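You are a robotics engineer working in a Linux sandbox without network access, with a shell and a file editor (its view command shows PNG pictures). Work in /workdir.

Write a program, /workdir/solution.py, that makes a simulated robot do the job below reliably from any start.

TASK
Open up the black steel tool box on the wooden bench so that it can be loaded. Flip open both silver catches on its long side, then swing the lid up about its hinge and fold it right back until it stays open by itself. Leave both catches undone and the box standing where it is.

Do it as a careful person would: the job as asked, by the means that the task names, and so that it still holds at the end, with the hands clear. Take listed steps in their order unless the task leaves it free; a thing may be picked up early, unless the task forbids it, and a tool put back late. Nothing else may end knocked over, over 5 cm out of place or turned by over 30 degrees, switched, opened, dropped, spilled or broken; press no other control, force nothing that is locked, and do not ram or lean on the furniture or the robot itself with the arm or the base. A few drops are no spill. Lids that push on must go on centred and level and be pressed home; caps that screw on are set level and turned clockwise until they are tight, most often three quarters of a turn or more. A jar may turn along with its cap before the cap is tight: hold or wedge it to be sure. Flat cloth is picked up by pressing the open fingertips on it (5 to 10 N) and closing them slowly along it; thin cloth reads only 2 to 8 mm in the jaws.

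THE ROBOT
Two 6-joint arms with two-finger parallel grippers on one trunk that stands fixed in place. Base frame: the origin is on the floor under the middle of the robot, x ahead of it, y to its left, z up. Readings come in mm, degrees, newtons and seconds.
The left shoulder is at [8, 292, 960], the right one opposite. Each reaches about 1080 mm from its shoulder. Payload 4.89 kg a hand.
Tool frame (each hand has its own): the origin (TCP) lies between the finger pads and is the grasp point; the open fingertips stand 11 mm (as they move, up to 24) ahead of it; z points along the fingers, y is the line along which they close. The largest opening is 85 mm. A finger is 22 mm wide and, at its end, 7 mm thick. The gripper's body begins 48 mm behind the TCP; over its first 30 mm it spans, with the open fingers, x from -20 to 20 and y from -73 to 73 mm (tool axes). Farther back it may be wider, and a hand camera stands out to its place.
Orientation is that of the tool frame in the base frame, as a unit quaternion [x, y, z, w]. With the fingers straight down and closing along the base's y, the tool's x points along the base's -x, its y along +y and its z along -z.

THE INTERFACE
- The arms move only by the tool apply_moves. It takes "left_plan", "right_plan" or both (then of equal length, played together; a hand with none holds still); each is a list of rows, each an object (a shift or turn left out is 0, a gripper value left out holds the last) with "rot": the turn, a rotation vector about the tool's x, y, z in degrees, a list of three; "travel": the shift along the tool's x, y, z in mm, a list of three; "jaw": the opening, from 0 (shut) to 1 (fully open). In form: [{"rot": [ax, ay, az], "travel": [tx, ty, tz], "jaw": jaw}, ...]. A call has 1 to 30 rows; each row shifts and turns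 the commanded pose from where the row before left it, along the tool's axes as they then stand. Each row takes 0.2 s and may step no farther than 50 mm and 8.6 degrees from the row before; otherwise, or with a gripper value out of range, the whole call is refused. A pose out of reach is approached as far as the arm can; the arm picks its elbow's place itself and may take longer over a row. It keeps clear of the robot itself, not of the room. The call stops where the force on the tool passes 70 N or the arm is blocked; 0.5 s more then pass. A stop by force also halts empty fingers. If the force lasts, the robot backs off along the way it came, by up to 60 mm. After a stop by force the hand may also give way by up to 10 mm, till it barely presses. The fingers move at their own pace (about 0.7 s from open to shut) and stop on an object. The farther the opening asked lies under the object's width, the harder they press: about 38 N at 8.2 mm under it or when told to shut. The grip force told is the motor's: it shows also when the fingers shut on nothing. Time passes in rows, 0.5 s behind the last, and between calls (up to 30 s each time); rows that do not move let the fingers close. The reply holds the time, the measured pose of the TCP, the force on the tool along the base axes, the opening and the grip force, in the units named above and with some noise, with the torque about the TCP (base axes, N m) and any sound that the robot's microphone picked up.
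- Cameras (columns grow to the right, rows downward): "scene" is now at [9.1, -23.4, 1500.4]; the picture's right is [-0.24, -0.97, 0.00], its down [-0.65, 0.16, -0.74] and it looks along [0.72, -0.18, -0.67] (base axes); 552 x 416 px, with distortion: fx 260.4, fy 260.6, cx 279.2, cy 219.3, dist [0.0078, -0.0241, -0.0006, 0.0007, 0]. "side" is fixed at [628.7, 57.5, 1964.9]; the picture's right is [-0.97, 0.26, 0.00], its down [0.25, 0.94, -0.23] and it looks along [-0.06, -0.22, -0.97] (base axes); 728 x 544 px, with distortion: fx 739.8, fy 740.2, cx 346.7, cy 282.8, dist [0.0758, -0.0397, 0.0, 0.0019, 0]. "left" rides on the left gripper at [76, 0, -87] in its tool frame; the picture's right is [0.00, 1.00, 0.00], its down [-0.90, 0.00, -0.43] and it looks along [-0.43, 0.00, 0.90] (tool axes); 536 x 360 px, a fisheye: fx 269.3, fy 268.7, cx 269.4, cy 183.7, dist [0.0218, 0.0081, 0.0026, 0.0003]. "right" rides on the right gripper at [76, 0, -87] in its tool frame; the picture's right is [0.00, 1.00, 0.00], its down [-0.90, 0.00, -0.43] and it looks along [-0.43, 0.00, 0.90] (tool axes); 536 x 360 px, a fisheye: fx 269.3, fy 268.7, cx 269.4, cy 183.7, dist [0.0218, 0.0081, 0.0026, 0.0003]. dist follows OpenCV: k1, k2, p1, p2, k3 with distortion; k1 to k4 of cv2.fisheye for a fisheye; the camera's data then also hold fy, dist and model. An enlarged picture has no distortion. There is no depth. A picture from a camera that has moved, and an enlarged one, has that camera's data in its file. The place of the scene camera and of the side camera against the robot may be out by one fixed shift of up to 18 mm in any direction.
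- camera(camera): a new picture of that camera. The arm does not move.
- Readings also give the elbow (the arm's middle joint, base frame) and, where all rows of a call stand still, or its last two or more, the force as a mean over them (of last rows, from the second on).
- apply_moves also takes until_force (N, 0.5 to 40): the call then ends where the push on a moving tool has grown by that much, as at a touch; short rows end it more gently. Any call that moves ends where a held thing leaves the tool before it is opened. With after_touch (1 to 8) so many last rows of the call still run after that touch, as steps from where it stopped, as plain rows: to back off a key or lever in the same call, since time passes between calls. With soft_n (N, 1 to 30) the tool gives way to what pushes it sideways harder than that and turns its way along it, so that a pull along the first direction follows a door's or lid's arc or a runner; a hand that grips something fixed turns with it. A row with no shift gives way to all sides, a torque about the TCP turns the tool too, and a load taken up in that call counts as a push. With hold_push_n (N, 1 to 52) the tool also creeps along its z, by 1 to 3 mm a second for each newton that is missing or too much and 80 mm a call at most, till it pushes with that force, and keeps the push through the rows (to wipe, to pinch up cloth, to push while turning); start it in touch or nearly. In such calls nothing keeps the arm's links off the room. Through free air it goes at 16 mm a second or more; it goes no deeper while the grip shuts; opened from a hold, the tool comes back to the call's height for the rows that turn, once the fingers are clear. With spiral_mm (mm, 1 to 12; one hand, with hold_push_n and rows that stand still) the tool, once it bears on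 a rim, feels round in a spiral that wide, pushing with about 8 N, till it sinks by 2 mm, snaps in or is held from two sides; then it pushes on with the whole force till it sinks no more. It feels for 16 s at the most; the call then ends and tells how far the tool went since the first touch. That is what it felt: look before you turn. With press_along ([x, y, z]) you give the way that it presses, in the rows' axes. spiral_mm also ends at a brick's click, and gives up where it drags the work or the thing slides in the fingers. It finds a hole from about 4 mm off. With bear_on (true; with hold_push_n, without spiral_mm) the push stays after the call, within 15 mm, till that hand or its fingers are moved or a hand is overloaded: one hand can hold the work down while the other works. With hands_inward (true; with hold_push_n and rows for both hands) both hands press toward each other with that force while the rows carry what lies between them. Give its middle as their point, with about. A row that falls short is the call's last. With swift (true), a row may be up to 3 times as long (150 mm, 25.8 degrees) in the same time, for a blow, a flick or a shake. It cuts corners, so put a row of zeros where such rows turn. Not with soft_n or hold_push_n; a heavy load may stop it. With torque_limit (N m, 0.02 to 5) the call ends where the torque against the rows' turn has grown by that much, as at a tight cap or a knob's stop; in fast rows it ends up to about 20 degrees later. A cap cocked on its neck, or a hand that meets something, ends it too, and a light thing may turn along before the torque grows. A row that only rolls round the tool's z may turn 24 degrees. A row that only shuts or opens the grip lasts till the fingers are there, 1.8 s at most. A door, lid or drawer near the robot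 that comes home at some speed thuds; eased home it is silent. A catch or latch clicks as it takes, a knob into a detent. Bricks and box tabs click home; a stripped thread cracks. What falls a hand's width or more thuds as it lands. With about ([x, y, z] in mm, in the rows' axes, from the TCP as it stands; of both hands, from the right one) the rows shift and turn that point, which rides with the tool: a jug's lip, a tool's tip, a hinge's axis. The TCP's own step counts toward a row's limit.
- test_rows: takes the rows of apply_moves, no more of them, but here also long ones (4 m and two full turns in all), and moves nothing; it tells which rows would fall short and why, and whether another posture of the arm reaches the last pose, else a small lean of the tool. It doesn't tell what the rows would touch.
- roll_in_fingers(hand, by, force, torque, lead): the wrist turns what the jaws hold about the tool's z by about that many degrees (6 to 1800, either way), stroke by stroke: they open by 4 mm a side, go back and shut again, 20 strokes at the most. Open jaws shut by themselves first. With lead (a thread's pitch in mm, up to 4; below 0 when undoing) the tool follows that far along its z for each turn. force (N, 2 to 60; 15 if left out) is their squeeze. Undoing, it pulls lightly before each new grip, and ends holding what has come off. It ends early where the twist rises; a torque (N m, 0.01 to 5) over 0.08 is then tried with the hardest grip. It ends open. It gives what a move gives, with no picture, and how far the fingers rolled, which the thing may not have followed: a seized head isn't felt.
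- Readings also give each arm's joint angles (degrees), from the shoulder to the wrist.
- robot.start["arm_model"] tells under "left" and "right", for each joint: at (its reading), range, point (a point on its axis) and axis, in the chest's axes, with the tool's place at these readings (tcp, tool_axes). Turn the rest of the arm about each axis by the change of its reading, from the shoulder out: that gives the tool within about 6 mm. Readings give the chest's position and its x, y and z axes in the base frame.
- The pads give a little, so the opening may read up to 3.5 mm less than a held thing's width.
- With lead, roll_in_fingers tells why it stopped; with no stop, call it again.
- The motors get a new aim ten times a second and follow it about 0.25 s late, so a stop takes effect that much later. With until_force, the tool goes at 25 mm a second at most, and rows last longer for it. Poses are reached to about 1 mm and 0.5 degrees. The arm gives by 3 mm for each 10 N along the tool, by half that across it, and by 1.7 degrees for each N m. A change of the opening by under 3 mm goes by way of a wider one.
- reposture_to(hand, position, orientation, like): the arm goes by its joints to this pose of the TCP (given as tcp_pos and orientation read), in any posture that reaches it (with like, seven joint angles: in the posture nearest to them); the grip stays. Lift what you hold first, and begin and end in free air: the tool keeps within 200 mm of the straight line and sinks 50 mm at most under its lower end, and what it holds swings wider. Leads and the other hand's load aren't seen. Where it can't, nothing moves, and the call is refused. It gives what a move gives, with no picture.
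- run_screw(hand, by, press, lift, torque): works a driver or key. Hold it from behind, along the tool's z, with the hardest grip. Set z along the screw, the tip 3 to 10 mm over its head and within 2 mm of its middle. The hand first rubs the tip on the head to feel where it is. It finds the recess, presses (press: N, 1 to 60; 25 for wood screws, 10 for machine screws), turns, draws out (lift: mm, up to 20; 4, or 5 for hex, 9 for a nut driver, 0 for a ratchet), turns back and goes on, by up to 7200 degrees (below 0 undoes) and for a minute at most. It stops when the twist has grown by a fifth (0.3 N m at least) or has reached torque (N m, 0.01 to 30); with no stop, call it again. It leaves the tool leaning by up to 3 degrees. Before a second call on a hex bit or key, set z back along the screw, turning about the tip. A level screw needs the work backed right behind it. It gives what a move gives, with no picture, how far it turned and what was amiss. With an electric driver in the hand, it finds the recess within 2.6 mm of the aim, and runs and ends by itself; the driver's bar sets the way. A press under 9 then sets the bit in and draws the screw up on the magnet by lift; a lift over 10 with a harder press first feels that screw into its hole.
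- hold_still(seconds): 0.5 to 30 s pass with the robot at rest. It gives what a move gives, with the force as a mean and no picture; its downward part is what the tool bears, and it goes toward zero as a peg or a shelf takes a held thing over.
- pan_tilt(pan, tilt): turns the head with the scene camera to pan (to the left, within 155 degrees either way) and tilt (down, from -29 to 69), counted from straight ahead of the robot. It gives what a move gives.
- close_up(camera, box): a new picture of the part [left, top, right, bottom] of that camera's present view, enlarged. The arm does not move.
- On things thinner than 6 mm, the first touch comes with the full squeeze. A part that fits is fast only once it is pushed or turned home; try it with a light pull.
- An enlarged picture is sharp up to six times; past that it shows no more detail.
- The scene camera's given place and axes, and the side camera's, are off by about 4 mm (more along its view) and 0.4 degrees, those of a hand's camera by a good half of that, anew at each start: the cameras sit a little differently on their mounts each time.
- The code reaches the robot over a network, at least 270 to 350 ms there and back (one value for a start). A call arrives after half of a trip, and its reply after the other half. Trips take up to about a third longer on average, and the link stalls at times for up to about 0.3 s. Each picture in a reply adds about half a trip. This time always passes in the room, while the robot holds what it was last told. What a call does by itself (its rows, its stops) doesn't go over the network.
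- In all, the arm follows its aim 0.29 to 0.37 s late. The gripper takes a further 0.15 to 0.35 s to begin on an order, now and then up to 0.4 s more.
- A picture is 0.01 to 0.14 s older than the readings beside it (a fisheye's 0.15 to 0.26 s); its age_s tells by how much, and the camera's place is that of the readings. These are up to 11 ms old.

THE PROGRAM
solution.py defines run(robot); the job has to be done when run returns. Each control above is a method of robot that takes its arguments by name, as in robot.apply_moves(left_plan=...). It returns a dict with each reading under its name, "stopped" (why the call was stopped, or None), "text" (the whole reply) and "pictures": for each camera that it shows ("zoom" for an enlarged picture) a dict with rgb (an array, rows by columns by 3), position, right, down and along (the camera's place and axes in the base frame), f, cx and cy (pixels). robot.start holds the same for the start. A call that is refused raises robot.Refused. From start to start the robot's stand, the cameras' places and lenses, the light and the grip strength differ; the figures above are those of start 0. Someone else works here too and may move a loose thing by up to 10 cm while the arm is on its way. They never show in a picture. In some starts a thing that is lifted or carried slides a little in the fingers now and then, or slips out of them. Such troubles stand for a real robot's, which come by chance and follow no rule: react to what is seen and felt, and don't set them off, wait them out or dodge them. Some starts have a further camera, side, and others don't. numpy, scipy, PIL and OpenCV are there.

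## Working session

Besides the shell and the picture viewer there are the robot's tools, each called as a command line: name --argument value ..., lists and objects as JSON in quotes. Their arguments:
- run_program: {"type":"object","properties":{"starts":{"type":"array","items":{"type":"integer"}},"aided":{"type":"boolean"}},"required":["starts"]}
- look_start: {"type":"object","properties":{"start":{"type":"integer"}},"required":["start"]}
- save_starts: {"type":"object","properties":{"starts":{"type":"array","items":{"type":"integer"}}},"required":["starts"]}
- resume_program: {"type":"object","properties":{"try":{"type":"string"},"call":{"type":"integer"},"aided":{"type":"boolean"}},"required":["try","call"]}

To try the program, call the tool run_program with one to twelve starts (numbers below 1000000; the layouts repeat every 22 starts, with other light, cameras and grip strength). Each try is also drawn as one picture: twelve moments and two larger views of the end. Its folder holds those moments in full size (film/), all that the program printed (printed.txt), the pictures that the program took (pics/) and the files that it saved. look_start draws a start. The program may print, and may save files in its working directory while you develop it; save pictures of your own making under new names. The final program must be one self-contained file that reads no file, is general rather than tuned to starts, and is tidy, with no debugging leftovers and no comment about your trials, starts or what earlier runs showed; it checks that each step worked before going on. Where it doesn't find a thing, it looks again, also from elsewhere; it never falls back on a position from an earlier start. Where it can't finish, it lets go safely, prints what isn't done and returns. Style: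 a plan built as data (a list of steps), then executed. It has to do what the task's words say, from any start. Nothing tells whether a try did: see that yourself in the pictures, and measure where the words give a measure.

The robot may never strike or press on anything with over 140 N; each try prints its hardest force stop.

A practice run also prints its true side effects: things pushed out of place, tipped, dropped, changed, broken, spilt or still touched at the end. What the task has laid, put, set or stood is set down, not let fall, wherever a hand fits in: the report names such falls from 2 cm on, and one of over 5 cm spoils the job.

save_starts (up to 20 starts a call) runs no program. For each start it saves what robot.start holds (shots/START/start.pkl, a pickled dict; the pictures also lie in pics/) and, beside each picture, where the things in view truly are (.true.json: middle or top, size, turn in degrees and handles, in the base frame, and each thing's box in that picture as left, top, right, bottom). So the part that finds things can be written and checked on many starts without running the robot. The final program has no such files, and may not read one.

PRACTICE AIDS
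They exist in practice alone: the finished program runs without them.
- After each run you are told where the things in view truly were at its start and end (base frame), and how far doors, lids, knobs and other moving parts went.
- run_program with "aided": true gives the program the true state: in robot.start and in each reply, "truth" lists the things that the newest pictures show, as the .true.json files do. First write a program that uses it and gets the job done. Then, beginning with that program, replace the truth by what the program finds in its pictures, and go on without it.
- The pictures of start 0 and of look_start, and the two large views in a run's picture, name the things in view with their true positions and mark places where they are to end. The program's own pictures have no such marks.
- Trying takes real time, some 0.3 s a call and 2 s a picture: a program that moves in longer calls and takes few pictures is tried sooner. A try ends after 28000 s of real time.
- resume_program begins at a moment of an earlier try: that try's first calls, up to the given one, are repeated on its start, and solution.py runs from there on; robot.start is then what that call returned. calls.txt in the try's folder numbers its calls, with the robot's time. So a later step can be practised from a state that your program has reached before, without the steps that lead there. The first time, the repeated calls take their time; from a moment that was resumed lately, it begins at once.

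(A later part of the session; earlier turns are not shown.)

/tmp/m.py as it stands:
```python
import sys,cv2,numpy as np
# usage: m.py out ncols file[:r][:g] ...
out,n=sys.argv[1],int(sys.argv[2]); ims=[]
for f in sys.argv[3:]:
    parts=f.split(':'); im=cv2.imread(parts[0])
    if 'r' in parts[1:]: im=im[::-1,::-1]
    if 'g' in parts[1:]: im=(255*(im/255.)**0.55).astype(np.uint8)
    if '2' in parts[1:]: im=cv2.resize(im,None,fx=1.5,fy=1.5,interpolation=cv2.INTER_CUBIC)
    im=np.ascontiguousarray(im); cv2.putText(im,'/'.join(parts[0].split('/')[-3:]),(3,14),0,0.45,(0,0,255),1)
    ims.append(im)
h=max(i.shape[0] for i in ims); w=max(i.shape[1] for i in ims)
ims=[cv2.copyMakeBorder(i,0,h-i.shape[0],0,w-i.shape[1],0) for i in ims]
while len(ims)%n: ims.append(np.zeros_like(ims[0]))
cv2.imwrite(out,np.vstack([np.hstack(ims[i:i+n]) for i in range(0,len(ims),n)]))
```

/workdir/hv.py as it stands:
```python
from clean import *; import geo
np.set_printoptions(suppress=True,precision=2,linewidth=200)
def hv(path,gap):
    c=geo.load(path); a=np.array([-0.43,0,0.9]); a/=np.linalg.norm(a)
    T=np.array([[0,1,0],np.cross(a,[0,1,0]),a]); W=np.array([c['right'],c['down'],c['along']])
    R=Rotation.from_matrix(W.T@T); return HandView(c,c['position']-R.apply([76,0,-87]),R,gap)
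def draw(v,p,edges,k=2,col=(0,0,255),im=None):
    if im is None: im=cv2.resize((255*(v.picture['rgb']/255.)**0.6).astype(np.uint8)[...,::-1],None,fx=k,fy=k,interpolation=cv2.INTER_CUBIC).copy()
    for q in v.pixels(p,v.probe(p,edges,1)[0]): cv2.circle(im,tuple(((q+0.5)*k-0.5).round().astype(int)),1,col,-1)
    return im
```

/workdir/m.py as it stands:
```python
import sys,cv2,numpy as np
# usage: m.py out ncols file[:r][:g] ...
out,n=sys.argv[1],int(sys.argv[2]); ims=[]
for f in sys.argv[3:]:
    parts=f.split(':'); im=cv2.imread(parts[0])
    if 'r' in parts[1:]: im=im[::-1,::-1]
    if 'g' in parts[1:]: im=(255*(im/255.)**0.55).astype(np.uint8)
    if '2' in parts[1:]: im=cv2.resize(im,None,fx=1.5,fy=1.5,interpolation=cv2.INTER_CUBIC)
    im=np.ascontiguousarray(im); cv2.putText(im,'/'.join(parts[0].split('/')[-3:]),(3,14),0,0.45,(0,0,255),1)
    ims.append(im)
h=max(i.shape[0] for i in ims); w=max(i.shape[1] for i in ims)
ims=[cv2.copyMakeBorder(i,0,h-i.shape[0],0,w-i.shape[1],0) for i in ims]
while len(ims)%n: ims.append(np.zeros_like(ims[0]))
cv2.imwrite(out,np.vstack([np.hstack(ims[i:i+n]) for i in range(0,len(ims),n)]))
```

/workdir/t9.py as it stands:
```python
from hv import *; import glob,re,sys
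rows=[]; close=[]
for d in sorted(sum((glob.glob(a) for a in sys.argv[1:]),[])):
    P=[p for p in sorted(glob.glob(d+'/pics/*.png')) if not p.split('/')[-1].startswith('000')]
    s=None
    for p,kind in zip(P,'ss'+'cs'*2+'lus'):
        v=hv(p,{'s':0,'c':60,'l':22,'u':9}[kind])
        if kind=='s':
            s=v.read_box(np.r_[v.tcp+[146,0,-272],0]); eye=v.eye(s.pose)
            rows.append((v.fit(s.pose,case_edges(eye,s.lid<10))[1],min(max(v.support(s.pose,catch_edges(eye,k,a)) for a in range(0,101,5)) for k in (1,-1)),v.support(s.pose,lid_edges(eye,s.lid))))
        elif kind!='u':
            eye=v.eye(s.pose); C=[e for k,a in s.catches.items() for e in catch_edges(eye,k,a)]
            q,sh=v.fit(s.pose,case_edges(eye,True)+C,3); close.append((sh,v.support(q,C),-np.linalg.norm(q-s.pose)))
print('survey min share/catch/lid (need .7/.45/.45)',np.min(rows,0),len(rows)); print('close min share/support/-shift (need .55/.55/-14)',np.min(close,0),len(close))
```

run_program --starts '[300,301,302,303,304,305,306,307,308,309,310,311]'

```text
start 300: the program ran to its end; ended at 167 s after 54 calls; force stops 0; side effects: none; picture: runs/022_start300/film.png
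truly, at the start (base frame, mm): left tool box catch middle [590.0, 110.0, 973.0], turned to 0.2 degrees (shut 0.0, open 100.0); right tool box catch middle [590.0, -110.0, 973.0], turned to 0.2 degrees (shut 0.0, open 100.0); tool box lid middle [698.0, 0.0, 1009.0], turned to -0.0 degrees (shut 0.0, open 105.0)
truly, at the end (base frame, mm): left tool box catch middle [567.0, 110.0, 931.0], turned to 100.0 degrees (shut 0.0, open 100.0); right tool box catch middle [566.0, -110.0, 932.0], turned to 97.9 degrees (shut 0.0, open 100.0); tool box lid middle [864.0, 0.0, 1064.0], turned to 105.0 degrees (shut 0.0, open 105.0); tool box middle [697.0, 0.0, 911.0], turned -90.0 degrees
truly, parts that move: left tool box catch turns from 0 (shut) to 100 (open) degrees: 0.2 at the start, 0 to 100 on the way, 100 at the end; right tool box catch turns from 0 (shut) to 100 (open) degrees: 0.2 at the start, 0 to 97.9 on the way, 97.9 at the end; tool box lid turns from 0 (shut) to 105 (open) degrees: -0 at the start, -0 to 105 on the way, 105 at the end; parts scale tare button slides from 0 (shut) to 2 (open) mm: -0 at the start, -0 to -0 on the way, -0 at the end; degreaser spray trigger turns from 0 (shut) to 20 (open) degrees: -0 at the start, -0 to -0 on the way, -0 at the end
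Both catches are undone and the lid stands open.

start 301: the program ran to its end; ended at 164 s after 54 calls; force stops 0; side effects: none; picture: runs/022_start301/film.png
truly, at the start (base frame, mm): left tool box catch middle [590.0, 110.0, 973.0], turned to 0.2 degrees (shut 0.0, open 100.0); right tool box catch middle [590.0, -110.0, 973.0], turned to 0.2 degrees (shut 0.0, open 100.0); tool box lid middle [698.0, 0.0, 1009.0], turned to -0.0 degrees (shut 0.0, open 105.0)
truly, at the end (base frame, mm): left tool box catch middle [567.0, 111.0, 931.0], turned to 100.0 degrees (shut 0.0, open 100.0); right tool box catch middle [567.0, -109.0, 931.0], turned to 100.0 degrees (shut 0.0, open 100.0); tool box lid middle [864.0, 0.0, 1064.0], turned to 105.0 degrees (shut 0.0, open 105.0); tool box middle [697.0, 0.0, 911.0], turned -90.0 degrees
truly, parts that move: left tool box catch turns from 0 (shut) to 100 (open) degrees: 0.2 at the start, 0 to 100 on the way, 100 at the end; right tool box catch turns from 0 (shut) to 100 (open) degrees: 0.2 at the start, 0 to 100 on the way, 100 at the end; tool box lid turns from 0 (shut) to 105 (open) degrees: -0 at the start, -0 to 105 on the way, 105 at the end; parts scale tare button slides from 0 (shut) to 2 (open) mm: -0 at the start, -0 to -0 on the way, -0 at the end; degreaser spray trigger turns from 0 (shut) to 20 (open) degrees: -0 at the start, -0 to -0 on the way, -0 at the end
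Both catches are undone and the lid stands open.

start 302: the program ran to its end; ended at 163 s after 54 calls; force stops 0; side effects: none; picture: runs/022_start302/film.png
truly, at the start (base frame, mm): left tool box catch middle [590.0, 110.0, 973.0], turned to 0.2 degrees (shut 0.0, open 100.0); right tool box catch middle [590.0, -110.0, 973.0], turned to 0.2 degrees (shut 0.0, open 100.0); tool box lid middle [698.0, 0.0, 1009.0], turned to -0.0 degrees (shut 0.0, open 105.0)
truly, at the end (base frame, mm): left tool box catch middle [567.0, 111.0, 931.0], turned to 100.0 degrees (shut 0.0, open 100.0); right tool box catch middle [566.0, -109.0, 931.0], turned to 100.0 degrees (shut 0.0, open 100.0); tool box lid middle [863.0, 0.0, 1064.0], turned to 105.0 degrees (shut 0.0, open 105.0); tool box middle [697.0, 1.0, 911.0], turned -90.0 degrees
truly, parts that move: left tool box catch turns from 0 (shut) to 100 (open) degrees: 0.2 at the start, 0.2 to 100 on the way, 100 at the end; right tool box catch turns from 0 (shut) to 100 (open) degrees: 0.2 at the start, 0 to 100 on the way, 100 at the end; tool box lid turns from 0 (shut) to 105 (open) degrees: -0 at the start, -0 to 105 on the way, 105 at the end; parts scale tare button slides from 0 (shut) to 2 (open) mm: -0 at the start, -0 to -0 on the way, -0 at the end; degreaser spray trigger turns from 0 (shut) to 20 (open) degrees: -0 at the start, -0 to -0 on the way, -0 at the end
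Both catches are undone and the lid stands open.

start 303: the program ran to its end; ended at 165 s after 54 calls; force stops 0; side effects: none; picture: runs/022_start303/film.png
truly, at the start (base frame, mm): left tool box catch middle [590.0, 110.0, 973.0], turned to 0.2 degrees (shut 0.0, open 100.0); right tool box catch middle [590.0, -110.0, 973.0], turned to 0.2 degrees (shut 0.0, open 100.0); tool box lid middle [698.0, 0.0, 1009.0], turned to -0.0 degrees (shut 0.0, open 105.0)
truly, at the end (base frame, mm): left tool box catch middle [567.0, 110.0, 931.0], turned to 100.0 degrees (shut 0.0, open 100.0); right tool box catch middle [567.0, -110.0, 931.0], turned to 100.0 degrees (shut 0.0, open 100.0); tool box lid middle [864.0, 0.0, 1064.0], turned to 105.0 degrees (shut 0.0, open 105.0); tool box middle [697.0, 0.0, 911.0], turned -90.0 degrees
truly, parts that move: left tool box catch turns from 0 (shut) to 100 (open) degrees: 0.2 at the start, 0.1 to 100 on the way, 100 at the end; right tool box catch turns from 0 (shut) to 100 (open) degrees: 0.2 at the start, 0 to 100 on the way, 100 at the end; tool box lid turns from 0 (shut) to 105 (open) degrees: -0 at the start, -0 to 105 on the way, 105 at the end; parts scale tare button slides from 0 (shut) to 2 (open) mm: -0 at the start, -0 to -0 on the way, -0 at the end; degreaser spray trigger turns from 0 (shut) to 20 (open) degrees: -0 at the start, -0 to -0 on the way, -0 at the end
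Both catches are undone and the lid stands open.

start 304: the program ran to its end; ended at 165 s after 54 calls; force stops 0; side effects: none; picture: runs/022_start304/film.png
truly, at the start (base frame, mm): left tool box catch middle [590.0, 110.0, 973.0], turned to 0.2 degrees (shut 0.0, open 100.0); right tool box catch middle [590.0, -110.0, 973.0], turned to 0.2 degrees (shut 0.0, open 100.0); tool box lid middle [698.0, 0.0, 1009.0], turned to -0.0 degrees (shut 0.0, open 105.0)
truly, at the end (base frame, mm): left tool box catch middle [567.0, 111.0, 931.0], turned to 100.0 degrees (shut 0.0, open 100.0); right tool box catch middle [567.0, -109.0, 931.0], turned to 100.0 degrees (shut 0.0, open 100.0); tool box lid middle [864.0, 0.0, 1064.0], turned to 105.0 degrees (shut 0.0, open 105.0); tool box middle [697.0, 0.0, 911.0], turned -90.0 degrees
truly, parts that move: left tool box catch turns from 0 (shut) to 100 (open) degrees: 0.2 at the start, 0 to 100 on the way, 100 at the end; right tool box catch turns from 0 (shut) to 100 (open) degrees: 0.2 at the start, 0 to 100 on the way, 100 at the end; tool box lid turns from 0 (shut) to 105 (open) degrees: -0 at the start, -0 to 105 on the way, 105 at the end; parts scale tare button slides from 0 (shut) to 2 (open) mm: -0 at the start, -0 to -0 on the way, -0 at the end; degreaser spray trigger turns from 0 (shut) to 20 (open) degrees: -0 at the start, -0 to -0 on the way, -0 at the end
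Both catches are undone and the lid stands open.

start 305: the program ran to its end; ended at 169 s after 54 calls; force stops 0; side effects: none; picture: runs/022_start305/film.png
truly, at the start (base frame, mm): left tool box catch middle [590.0, 110.0, 973.0], turned to 0.2 degrees (shut 0.0, open 100.0); right tool box catch middle [590.0, -110.0, 973.0], turned to 0.2 degrees (shut 0.0, open 100.0); tool box lid middle [698.0, 0.0, 1009.0], turned to -0.0 degrees (shut 0.0, open 105.0)
truly, at the end (base frame, mm): left tool box catch middle [567.0, 110.0, 931.0], turned to 100.0 degrees (shut 0.0, open 100.0); right tool box catch middle [567.0, -110.0, 931.0], turned to 100.0 degrees (shut 0.0, open 100.0); tool box lid middle [864.0, 0.0, 1064.0], turned to 105.0 degrees (shut 0.0, open 105.0); tool box middle [697.0, 0.0, 911.0], turned -90.0 degrees
truly, parts that move: left tool box catch turns from 0 (shut) to 100 (open) degrees: 0.2 at the start, 0.1 to 100 on the way, 100 at the end; right tool box catch turns from 0 (shut) to 100 (open) degrees: 0.2 at the start, 0.1 to 100 on the way, 100 at the end; tool box lid turns from 0 (shut) to 105 (open) degrees: -0 at the start, -0 to 105 on the way, 105 at the end; parts scale tare button slides from 0 (shut) to 2 (open) mm: -0 at the start, -0 to -0 on the way, -0 at the end; degreaser spray trigger turns from 0 (shut) to 20 (open) degrees: -0 at the start, -0 to -0 on the way, -0 at the end
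Both catches are undone and the lid stands open.

start 306: the program ran to its end; ended at 163 s after 54 calls; force stops 0; side effects: none; picture: runs/022_start306/film.png
truly, at the start (base frame, mm): left tool box catch middle [590.0, 110.0, 973.0], turned to 0.2 degrees (shut 0.0, open 100.0); right tool box catch middle [590.0, -110.0, 973.0], turned to 0.2 degrees (shut 0.0, open 100.0); tool box lid middle [698.0, 0.0, 1009.0], turned to -0.0 degrees (shut 0.0, open 105.0)
truly, at the end (base frame, mm): left tool box catch middle [567.0, 110.0, 931.0], turned to 99.8 degrees (shut 0.0, open 100.0); right tool box catch middle [567.0, -110.0, 931.0], turned to 99.8 degrees (shut 0.0, open 100.0); tool box lid middle [864.0, 0.0, 1064.0], turned to 105.0 degrees (shut 0.0, open 105.0); tool box middle [697.0, 0.0, 911.0], turned -90.0 degrees
truly, parts that move: left tool box catch turns from 0 (shut) to 100 (open) degrees: 0.2 at the start, 0 to 99.8 on the way, 99.8 at the end; right tool box catch turns from 0 (shut) to 100 (open) degrees: 0.2 at the start, 0 to 99.8 on the way, 99.8 at the end; tool box lid turns from 0 (shut) to 105 (open) degrees: -0 at the start, -0 to 105 on the way, 105 at the end; parts scale tare button slides from 0 (shut) to 2 (open) mm: -0 at the start, -0 to -0 on the way, -0 at the end; degreaser spray trigger turns from 0 (shut) to 20 (open) degrees: -0 at the start, -0 to -0 on the way, -0 at the end
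Both catches are undone and the lid stands open.

start 307: the program ran to its end; ended at 163 s after 54 calls; force stops 0; side effects: none; picture: runs/022_start307/film.png
truly, at the start (base frame, mm): left tool box catch middle [590.0, 110.0, 973.0], turned to 0.2 degrees (shut 0.0, open 100.0); right tool box catch middle [590.0, -110.0, 973.0], turned to 0.2 degrees (shut 0.0, open 100.0); tool box lid middle [698.0, 0.0, 1009.0], turned to -0.0 degrees (shut 0.0, open 105.0)
truly, at the end (base frame, mm): left tool box catch middle [568.0, 110.0, 931.0], turned to 100.0 degrees (shut 0.0, open 100.0); right tool box catch middle [567.0, -110.0, 932.0], turned to 98.7 degrees (shut 0.0, open 100.0); tool box lid middle [864.0, 0.0, 1064.0], turned to 105.0 degrees (shut 0.0, open 105.0); tool box middle [698.0, 0.0, 911.0], turned -90.0 degrees
truly, parts that move: left tool box catch turns from 0 (shut) to 100 (open) degrees: 0.2 at the start, 0.1 to 100 on the way, 100 at the end; right tool box catch turns from 0 (shut) to 100 (open) degrees: 0.2 at the start, 0.1 to 98.7 on the way, 98.7 at the end; tool box lid turns from 0 (shut) to 105 (open) degrees: -0 at the start, -0 to 105 on the way, 105 at the end; parts scale tare button slides from 0 (shut) to 2 (open) mm: -0 at the start, -0 to -0 on the way, -0 at the end; degreaser spray trigger turns from 0 (shut) to 20 (open) degrees: -0 at the start, -0 to -0 on the way, -0 at the end
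Both catches are undone and the lid stands open.

start 308: the program ran to its end; ended at 169 s after 54 calls; force stops 0; side effects: none; picture: runs/022_start308/film.png
truly, at the start (base frame, mm): left tool box catch middle [640.0, 60.0, 973.0], turned to 0.2 degrees (shut 0.0, open 100.0); right tool box catch middle [640.0, -160.0, 973.0], turned to 0.2 degrees (shut 0.0, open 100.0); tool box lid middle [748.0, -50.0, 1009.0], turned to -0.0 degrees (shut 0.0, open 105.0)
truly, at the end (base frame, mm): left tool box catch middle [617.0, 60.0, 931.0], turned to 100.0 degrees (shut 0.0, open 100.0); right tool box catch middle [617.0, -160.0, 931.0], turned to 100.0 degrees (shut 0.0, open 100.0); tool box lid middle [914.0, -50.0, 1064.0], turned to 105.0 degrees (shut 0.0, open 105.0); tool box middle [747.0, -50.0, 911.0], turned -90.0 degrees
truly, parts that move: left tool box catch turns from 0 (shut) to 100 (open) degrees: 0.2 at the start, 0.2 to 100 on the way, 100 at the end; right tool box catch turns from 0 (shut) to 100 (open) degrees: 0.2 at the start, 0.1 to 100 on the way, 100 at the end; tool box lid turns from 0 (shut) to 105 (open) degrees: -0 at the start, -0 to 105 on the way, 105 at the end; parts scale tare button slides from 0 (shut) to 2 (open) mm: -0 at the start, -0 to -0 on the way, -0 at the end; degreaser spray trigger turns from 0 (shut) to 20 (open) degrees: -0 at the start, -0 to -0 on the way, -0 at the end
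Both catches are undone and the lid stands open.

start 309: the program ran to its end; ended at 166 s after 54 calls; force stops 0; side effects: none; picture: runs/022_start309/film.png
truly, at the start (base frame, mm): left tool box catch middle [590.0, 160.0, 973.0], turned to 0.2 degrees (shut 0.0, open 100.0); right tool box catch middle [590.0, -60.0, 973.0], turned to 0.2 degrees (shut 0.0, open 100.0); tool box lid middle [698.0, 50.0, 1009.0], turned to -0.0 degrees (shut 0.0, open 105.0)
truly, at the end (base frame, mm): left tool box catch middle [567.0, 160.0, 931.0], turned to 100.0 degrees (shut 0.0, open 100.0); right tool box catch middle [567.0, -60.0, 931.0], turned to 100.0 degrees (shut 0.0, open 100.0); tool box lid middle [864.0, 50.0, 1064.0], turned to 105.0 degrees (shut 0.0, open 105.0); tool box middle [697.0, 50.0, 911.0], turned -90.0 degrees
truly, parts that move: left tool box catch turns from 0 (shut) to 100 (open) degrees: 0.2 at the start, 0.2 to 100 on the way, 100 at the end; right tool box catch turns from 0 (shut) to 100 (open) degrees: 0.2 at the start, -0 to 100 on the way, 100 at the end; tool box lid turns from 0 (shut) to 105 (open) degrees: -0 at the start, -0 to 105 on the way, 105 at the end; parts scale tare button slides from 0 (shut) to 2 (open) mm: -0 at the start, -0 to -0 on the way, -0 at the end
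Both catches are undone and the lid stands open.

start 310: the program ran to its end; ended at 169 s after 54 calls; force stops 0; side effects: none; picture: runs/022_start310/film.png
truly, at the start (base frame, mm): left tool box catch middle [590.0, 110.0, 973.0], turned to 0.2 degrees (shut 0.0, open 100.0); right tool box catch middle [590.0, -110.0, 973.0], turned to 0.2 degrees (shut 0.0, open 100.0); tool box lid middle [698.0, 0.0, 1009.0], turned to -0.0 degrees (shut 0.0, open 105.0)
truly, at the end (base frame, mm): left tool box catch middle [567.0, 110.0, 931.0], turned to 100.0 degrees (shut 0.0, open 100.0); right tool box catch middle [567.0, -110.0, 931.0], turned to 100.0 degrees (shut 0.0, open 100.0); tool box lid middle [864.0, 0.0, 1064.0], turned to 105.0 degrees (shut 0.0, open 105.0); tool box middle [697.0, 0.0, 911.0], turned -90.0 degrees
truly, parts that move: left tool box catch turns from 0 (shut) to 100 (open) degrees: 0.2 at the start, 0.1 to 100 on the way, 100 at the end; right tool box catch turns from 0 (shut) to 100 (open) degrees: 0.2 at the start, 0.1 to 100 on the way, 100 at the end; tool box lid turns from 0 (shut) to 105 (open) degrees: -0 at the start, -0 to 105 on the way, 105 at the end; parts scale tare button slides from 0 (shut) to 2 (open) mm: -0 at the start, -0 to -0 on the way, -0 at the end; degreaser spray trigger turns from 0 (shut) to 20 (open) degrees: -0 at the start, -0 to -0 on the way, -0 at the end
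Both catches are undone and the lid stands open.

start 311: the program ran to its end; ended at 164 s after 54 calls; force stops 0; side effects: none; picture: runs/022_start311/film.png
truly, at the start (base frame, mm): left tool box catch middle [640.0, 60.0, 973.0], turned to 0.2 degrees (shut 0.0, open 100.0); right tool box catch middle [640.0, -160.0, 973.0], turned to 0.2 degrees (shut 0.0, open 100.0); tool box lid middle [748.0, -50.0, 1009.0], turned to -0.0 degrees (shut 0.0, open 105.0)
truly, at the end (base frame, mm): left tool box catch middle [617.0, 61.0, 931.0], turned to 100.0 degrees (shut 0.0, open 100.0); right tool box catch middle [617.0, -159.0, 931.0], turned to 100.0 degrees (shut 0.0, open 100.0); tool box lid middle [914.0, -50.0, 1064.0], turned to 105.0 degrees (shut 0.0, open 105.0); tool box middle [747.0, -50.0, 911.0], turned -90.0 degrees
truly, parts that move: left tool box catch turns from 0 (shut) to 100 (open) degrees: 0.2 at the start, 0 to 100 on the way, 100 at the end; right tool box catch turns from 0 (shut) to 100 (open) degrees: 0.2 at the start, 0.1 to 100 on the way, 100 at the end; tool box lid turns from 0 (shut) to 105 (open) degrees: -0 at the start, -0 to 105 on the way, 105 at the end; parts scale tare button slides from 0 (shut) to 2 (open) mm: -0 at the start, -0 to -0 on the way, -0 at the end; degreaser spray trigger turns from 0 (shut) to 20 (open) degrees: -0 at the start, -0 to -0 on the way, -0 at the end
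Both catches are undone and the lid stands open.
```

```bash
cd /workdir && cmp clean.py solution.py && cmp solution.py runs/022_start311/solution.py && echo same && ls runs/022_start300/film | tail -4 && python3 t9.py 'runs/022_start3*' && python3 m.py v/a.png 4 $(for d in runs/022_start3*; do echo $(ls $d/pics/*.png | tail -1):r; done)
```

```text
same
08_110s.png
09_127s.png
10_150s.png
11_167s.png
survey min share/catch/lid (need .7/.45/.45) [0.89 0.49 0.57] 60
close min share/support/-shift (need .55/.55/-14) [  0.62   0.67 -11.5 ] 36
```

View /workdir/v/a.png

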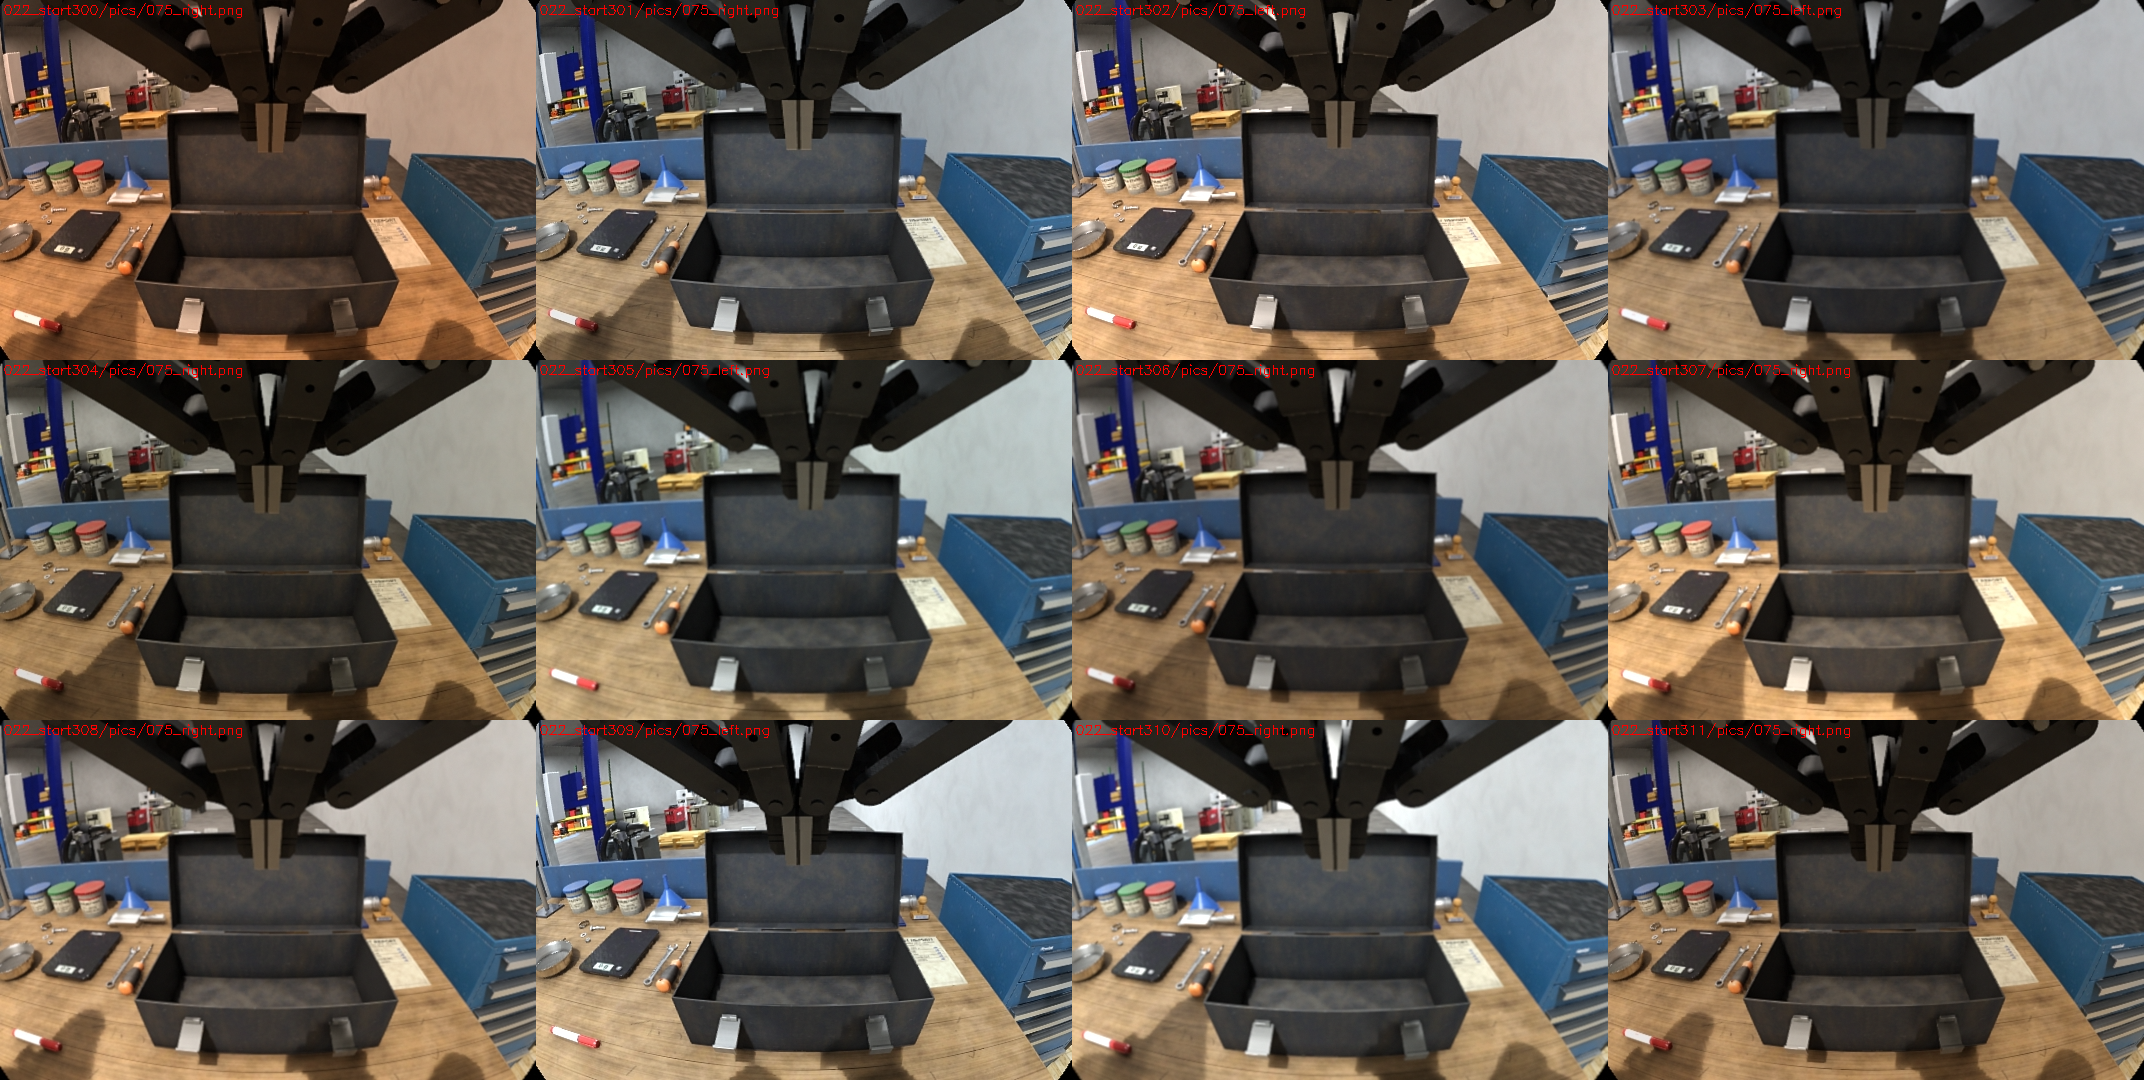

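View /workdir/runs/022_start311/film.png

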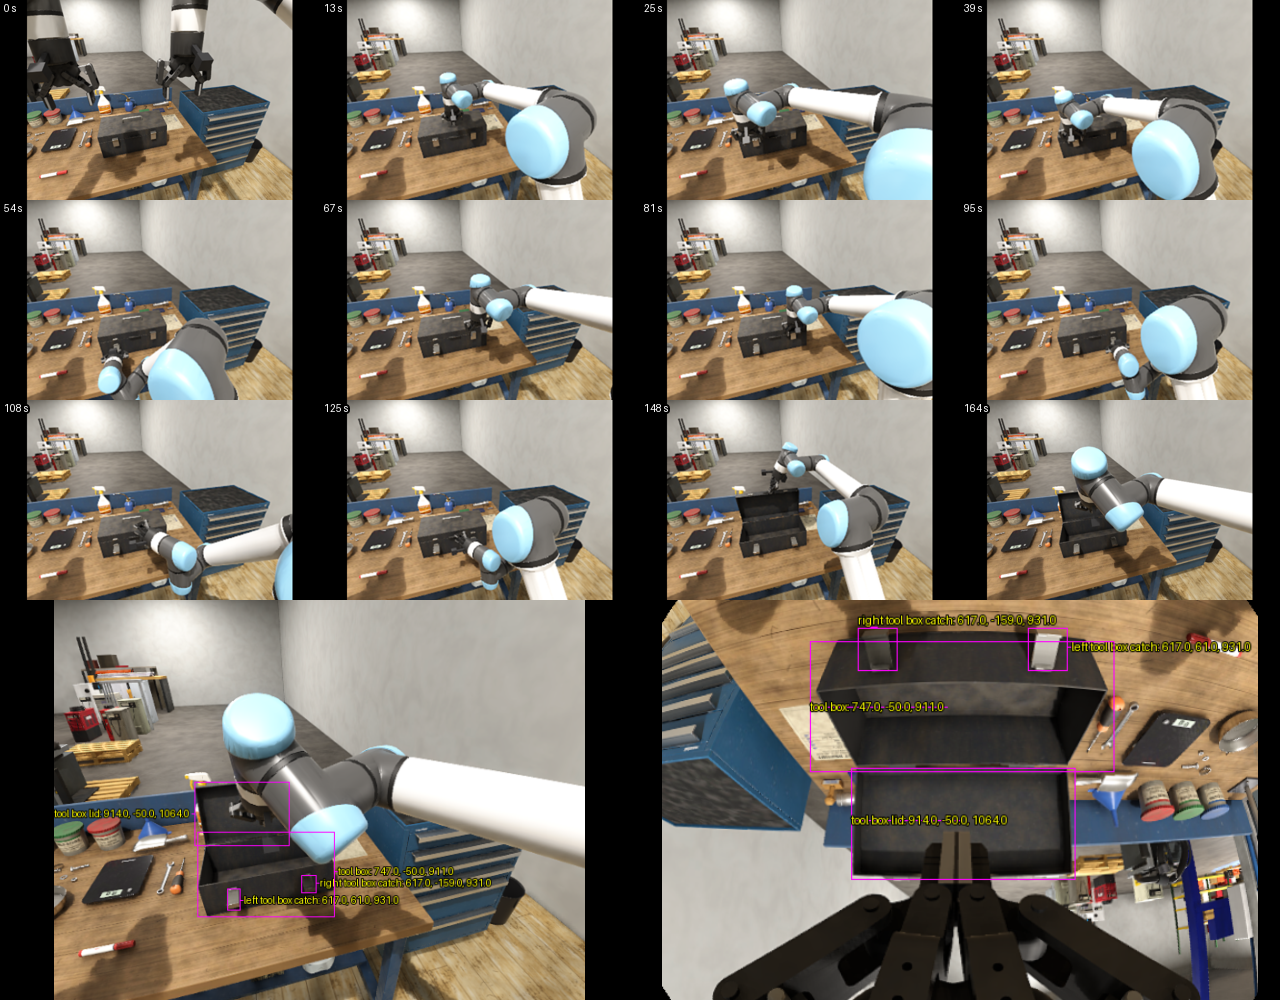

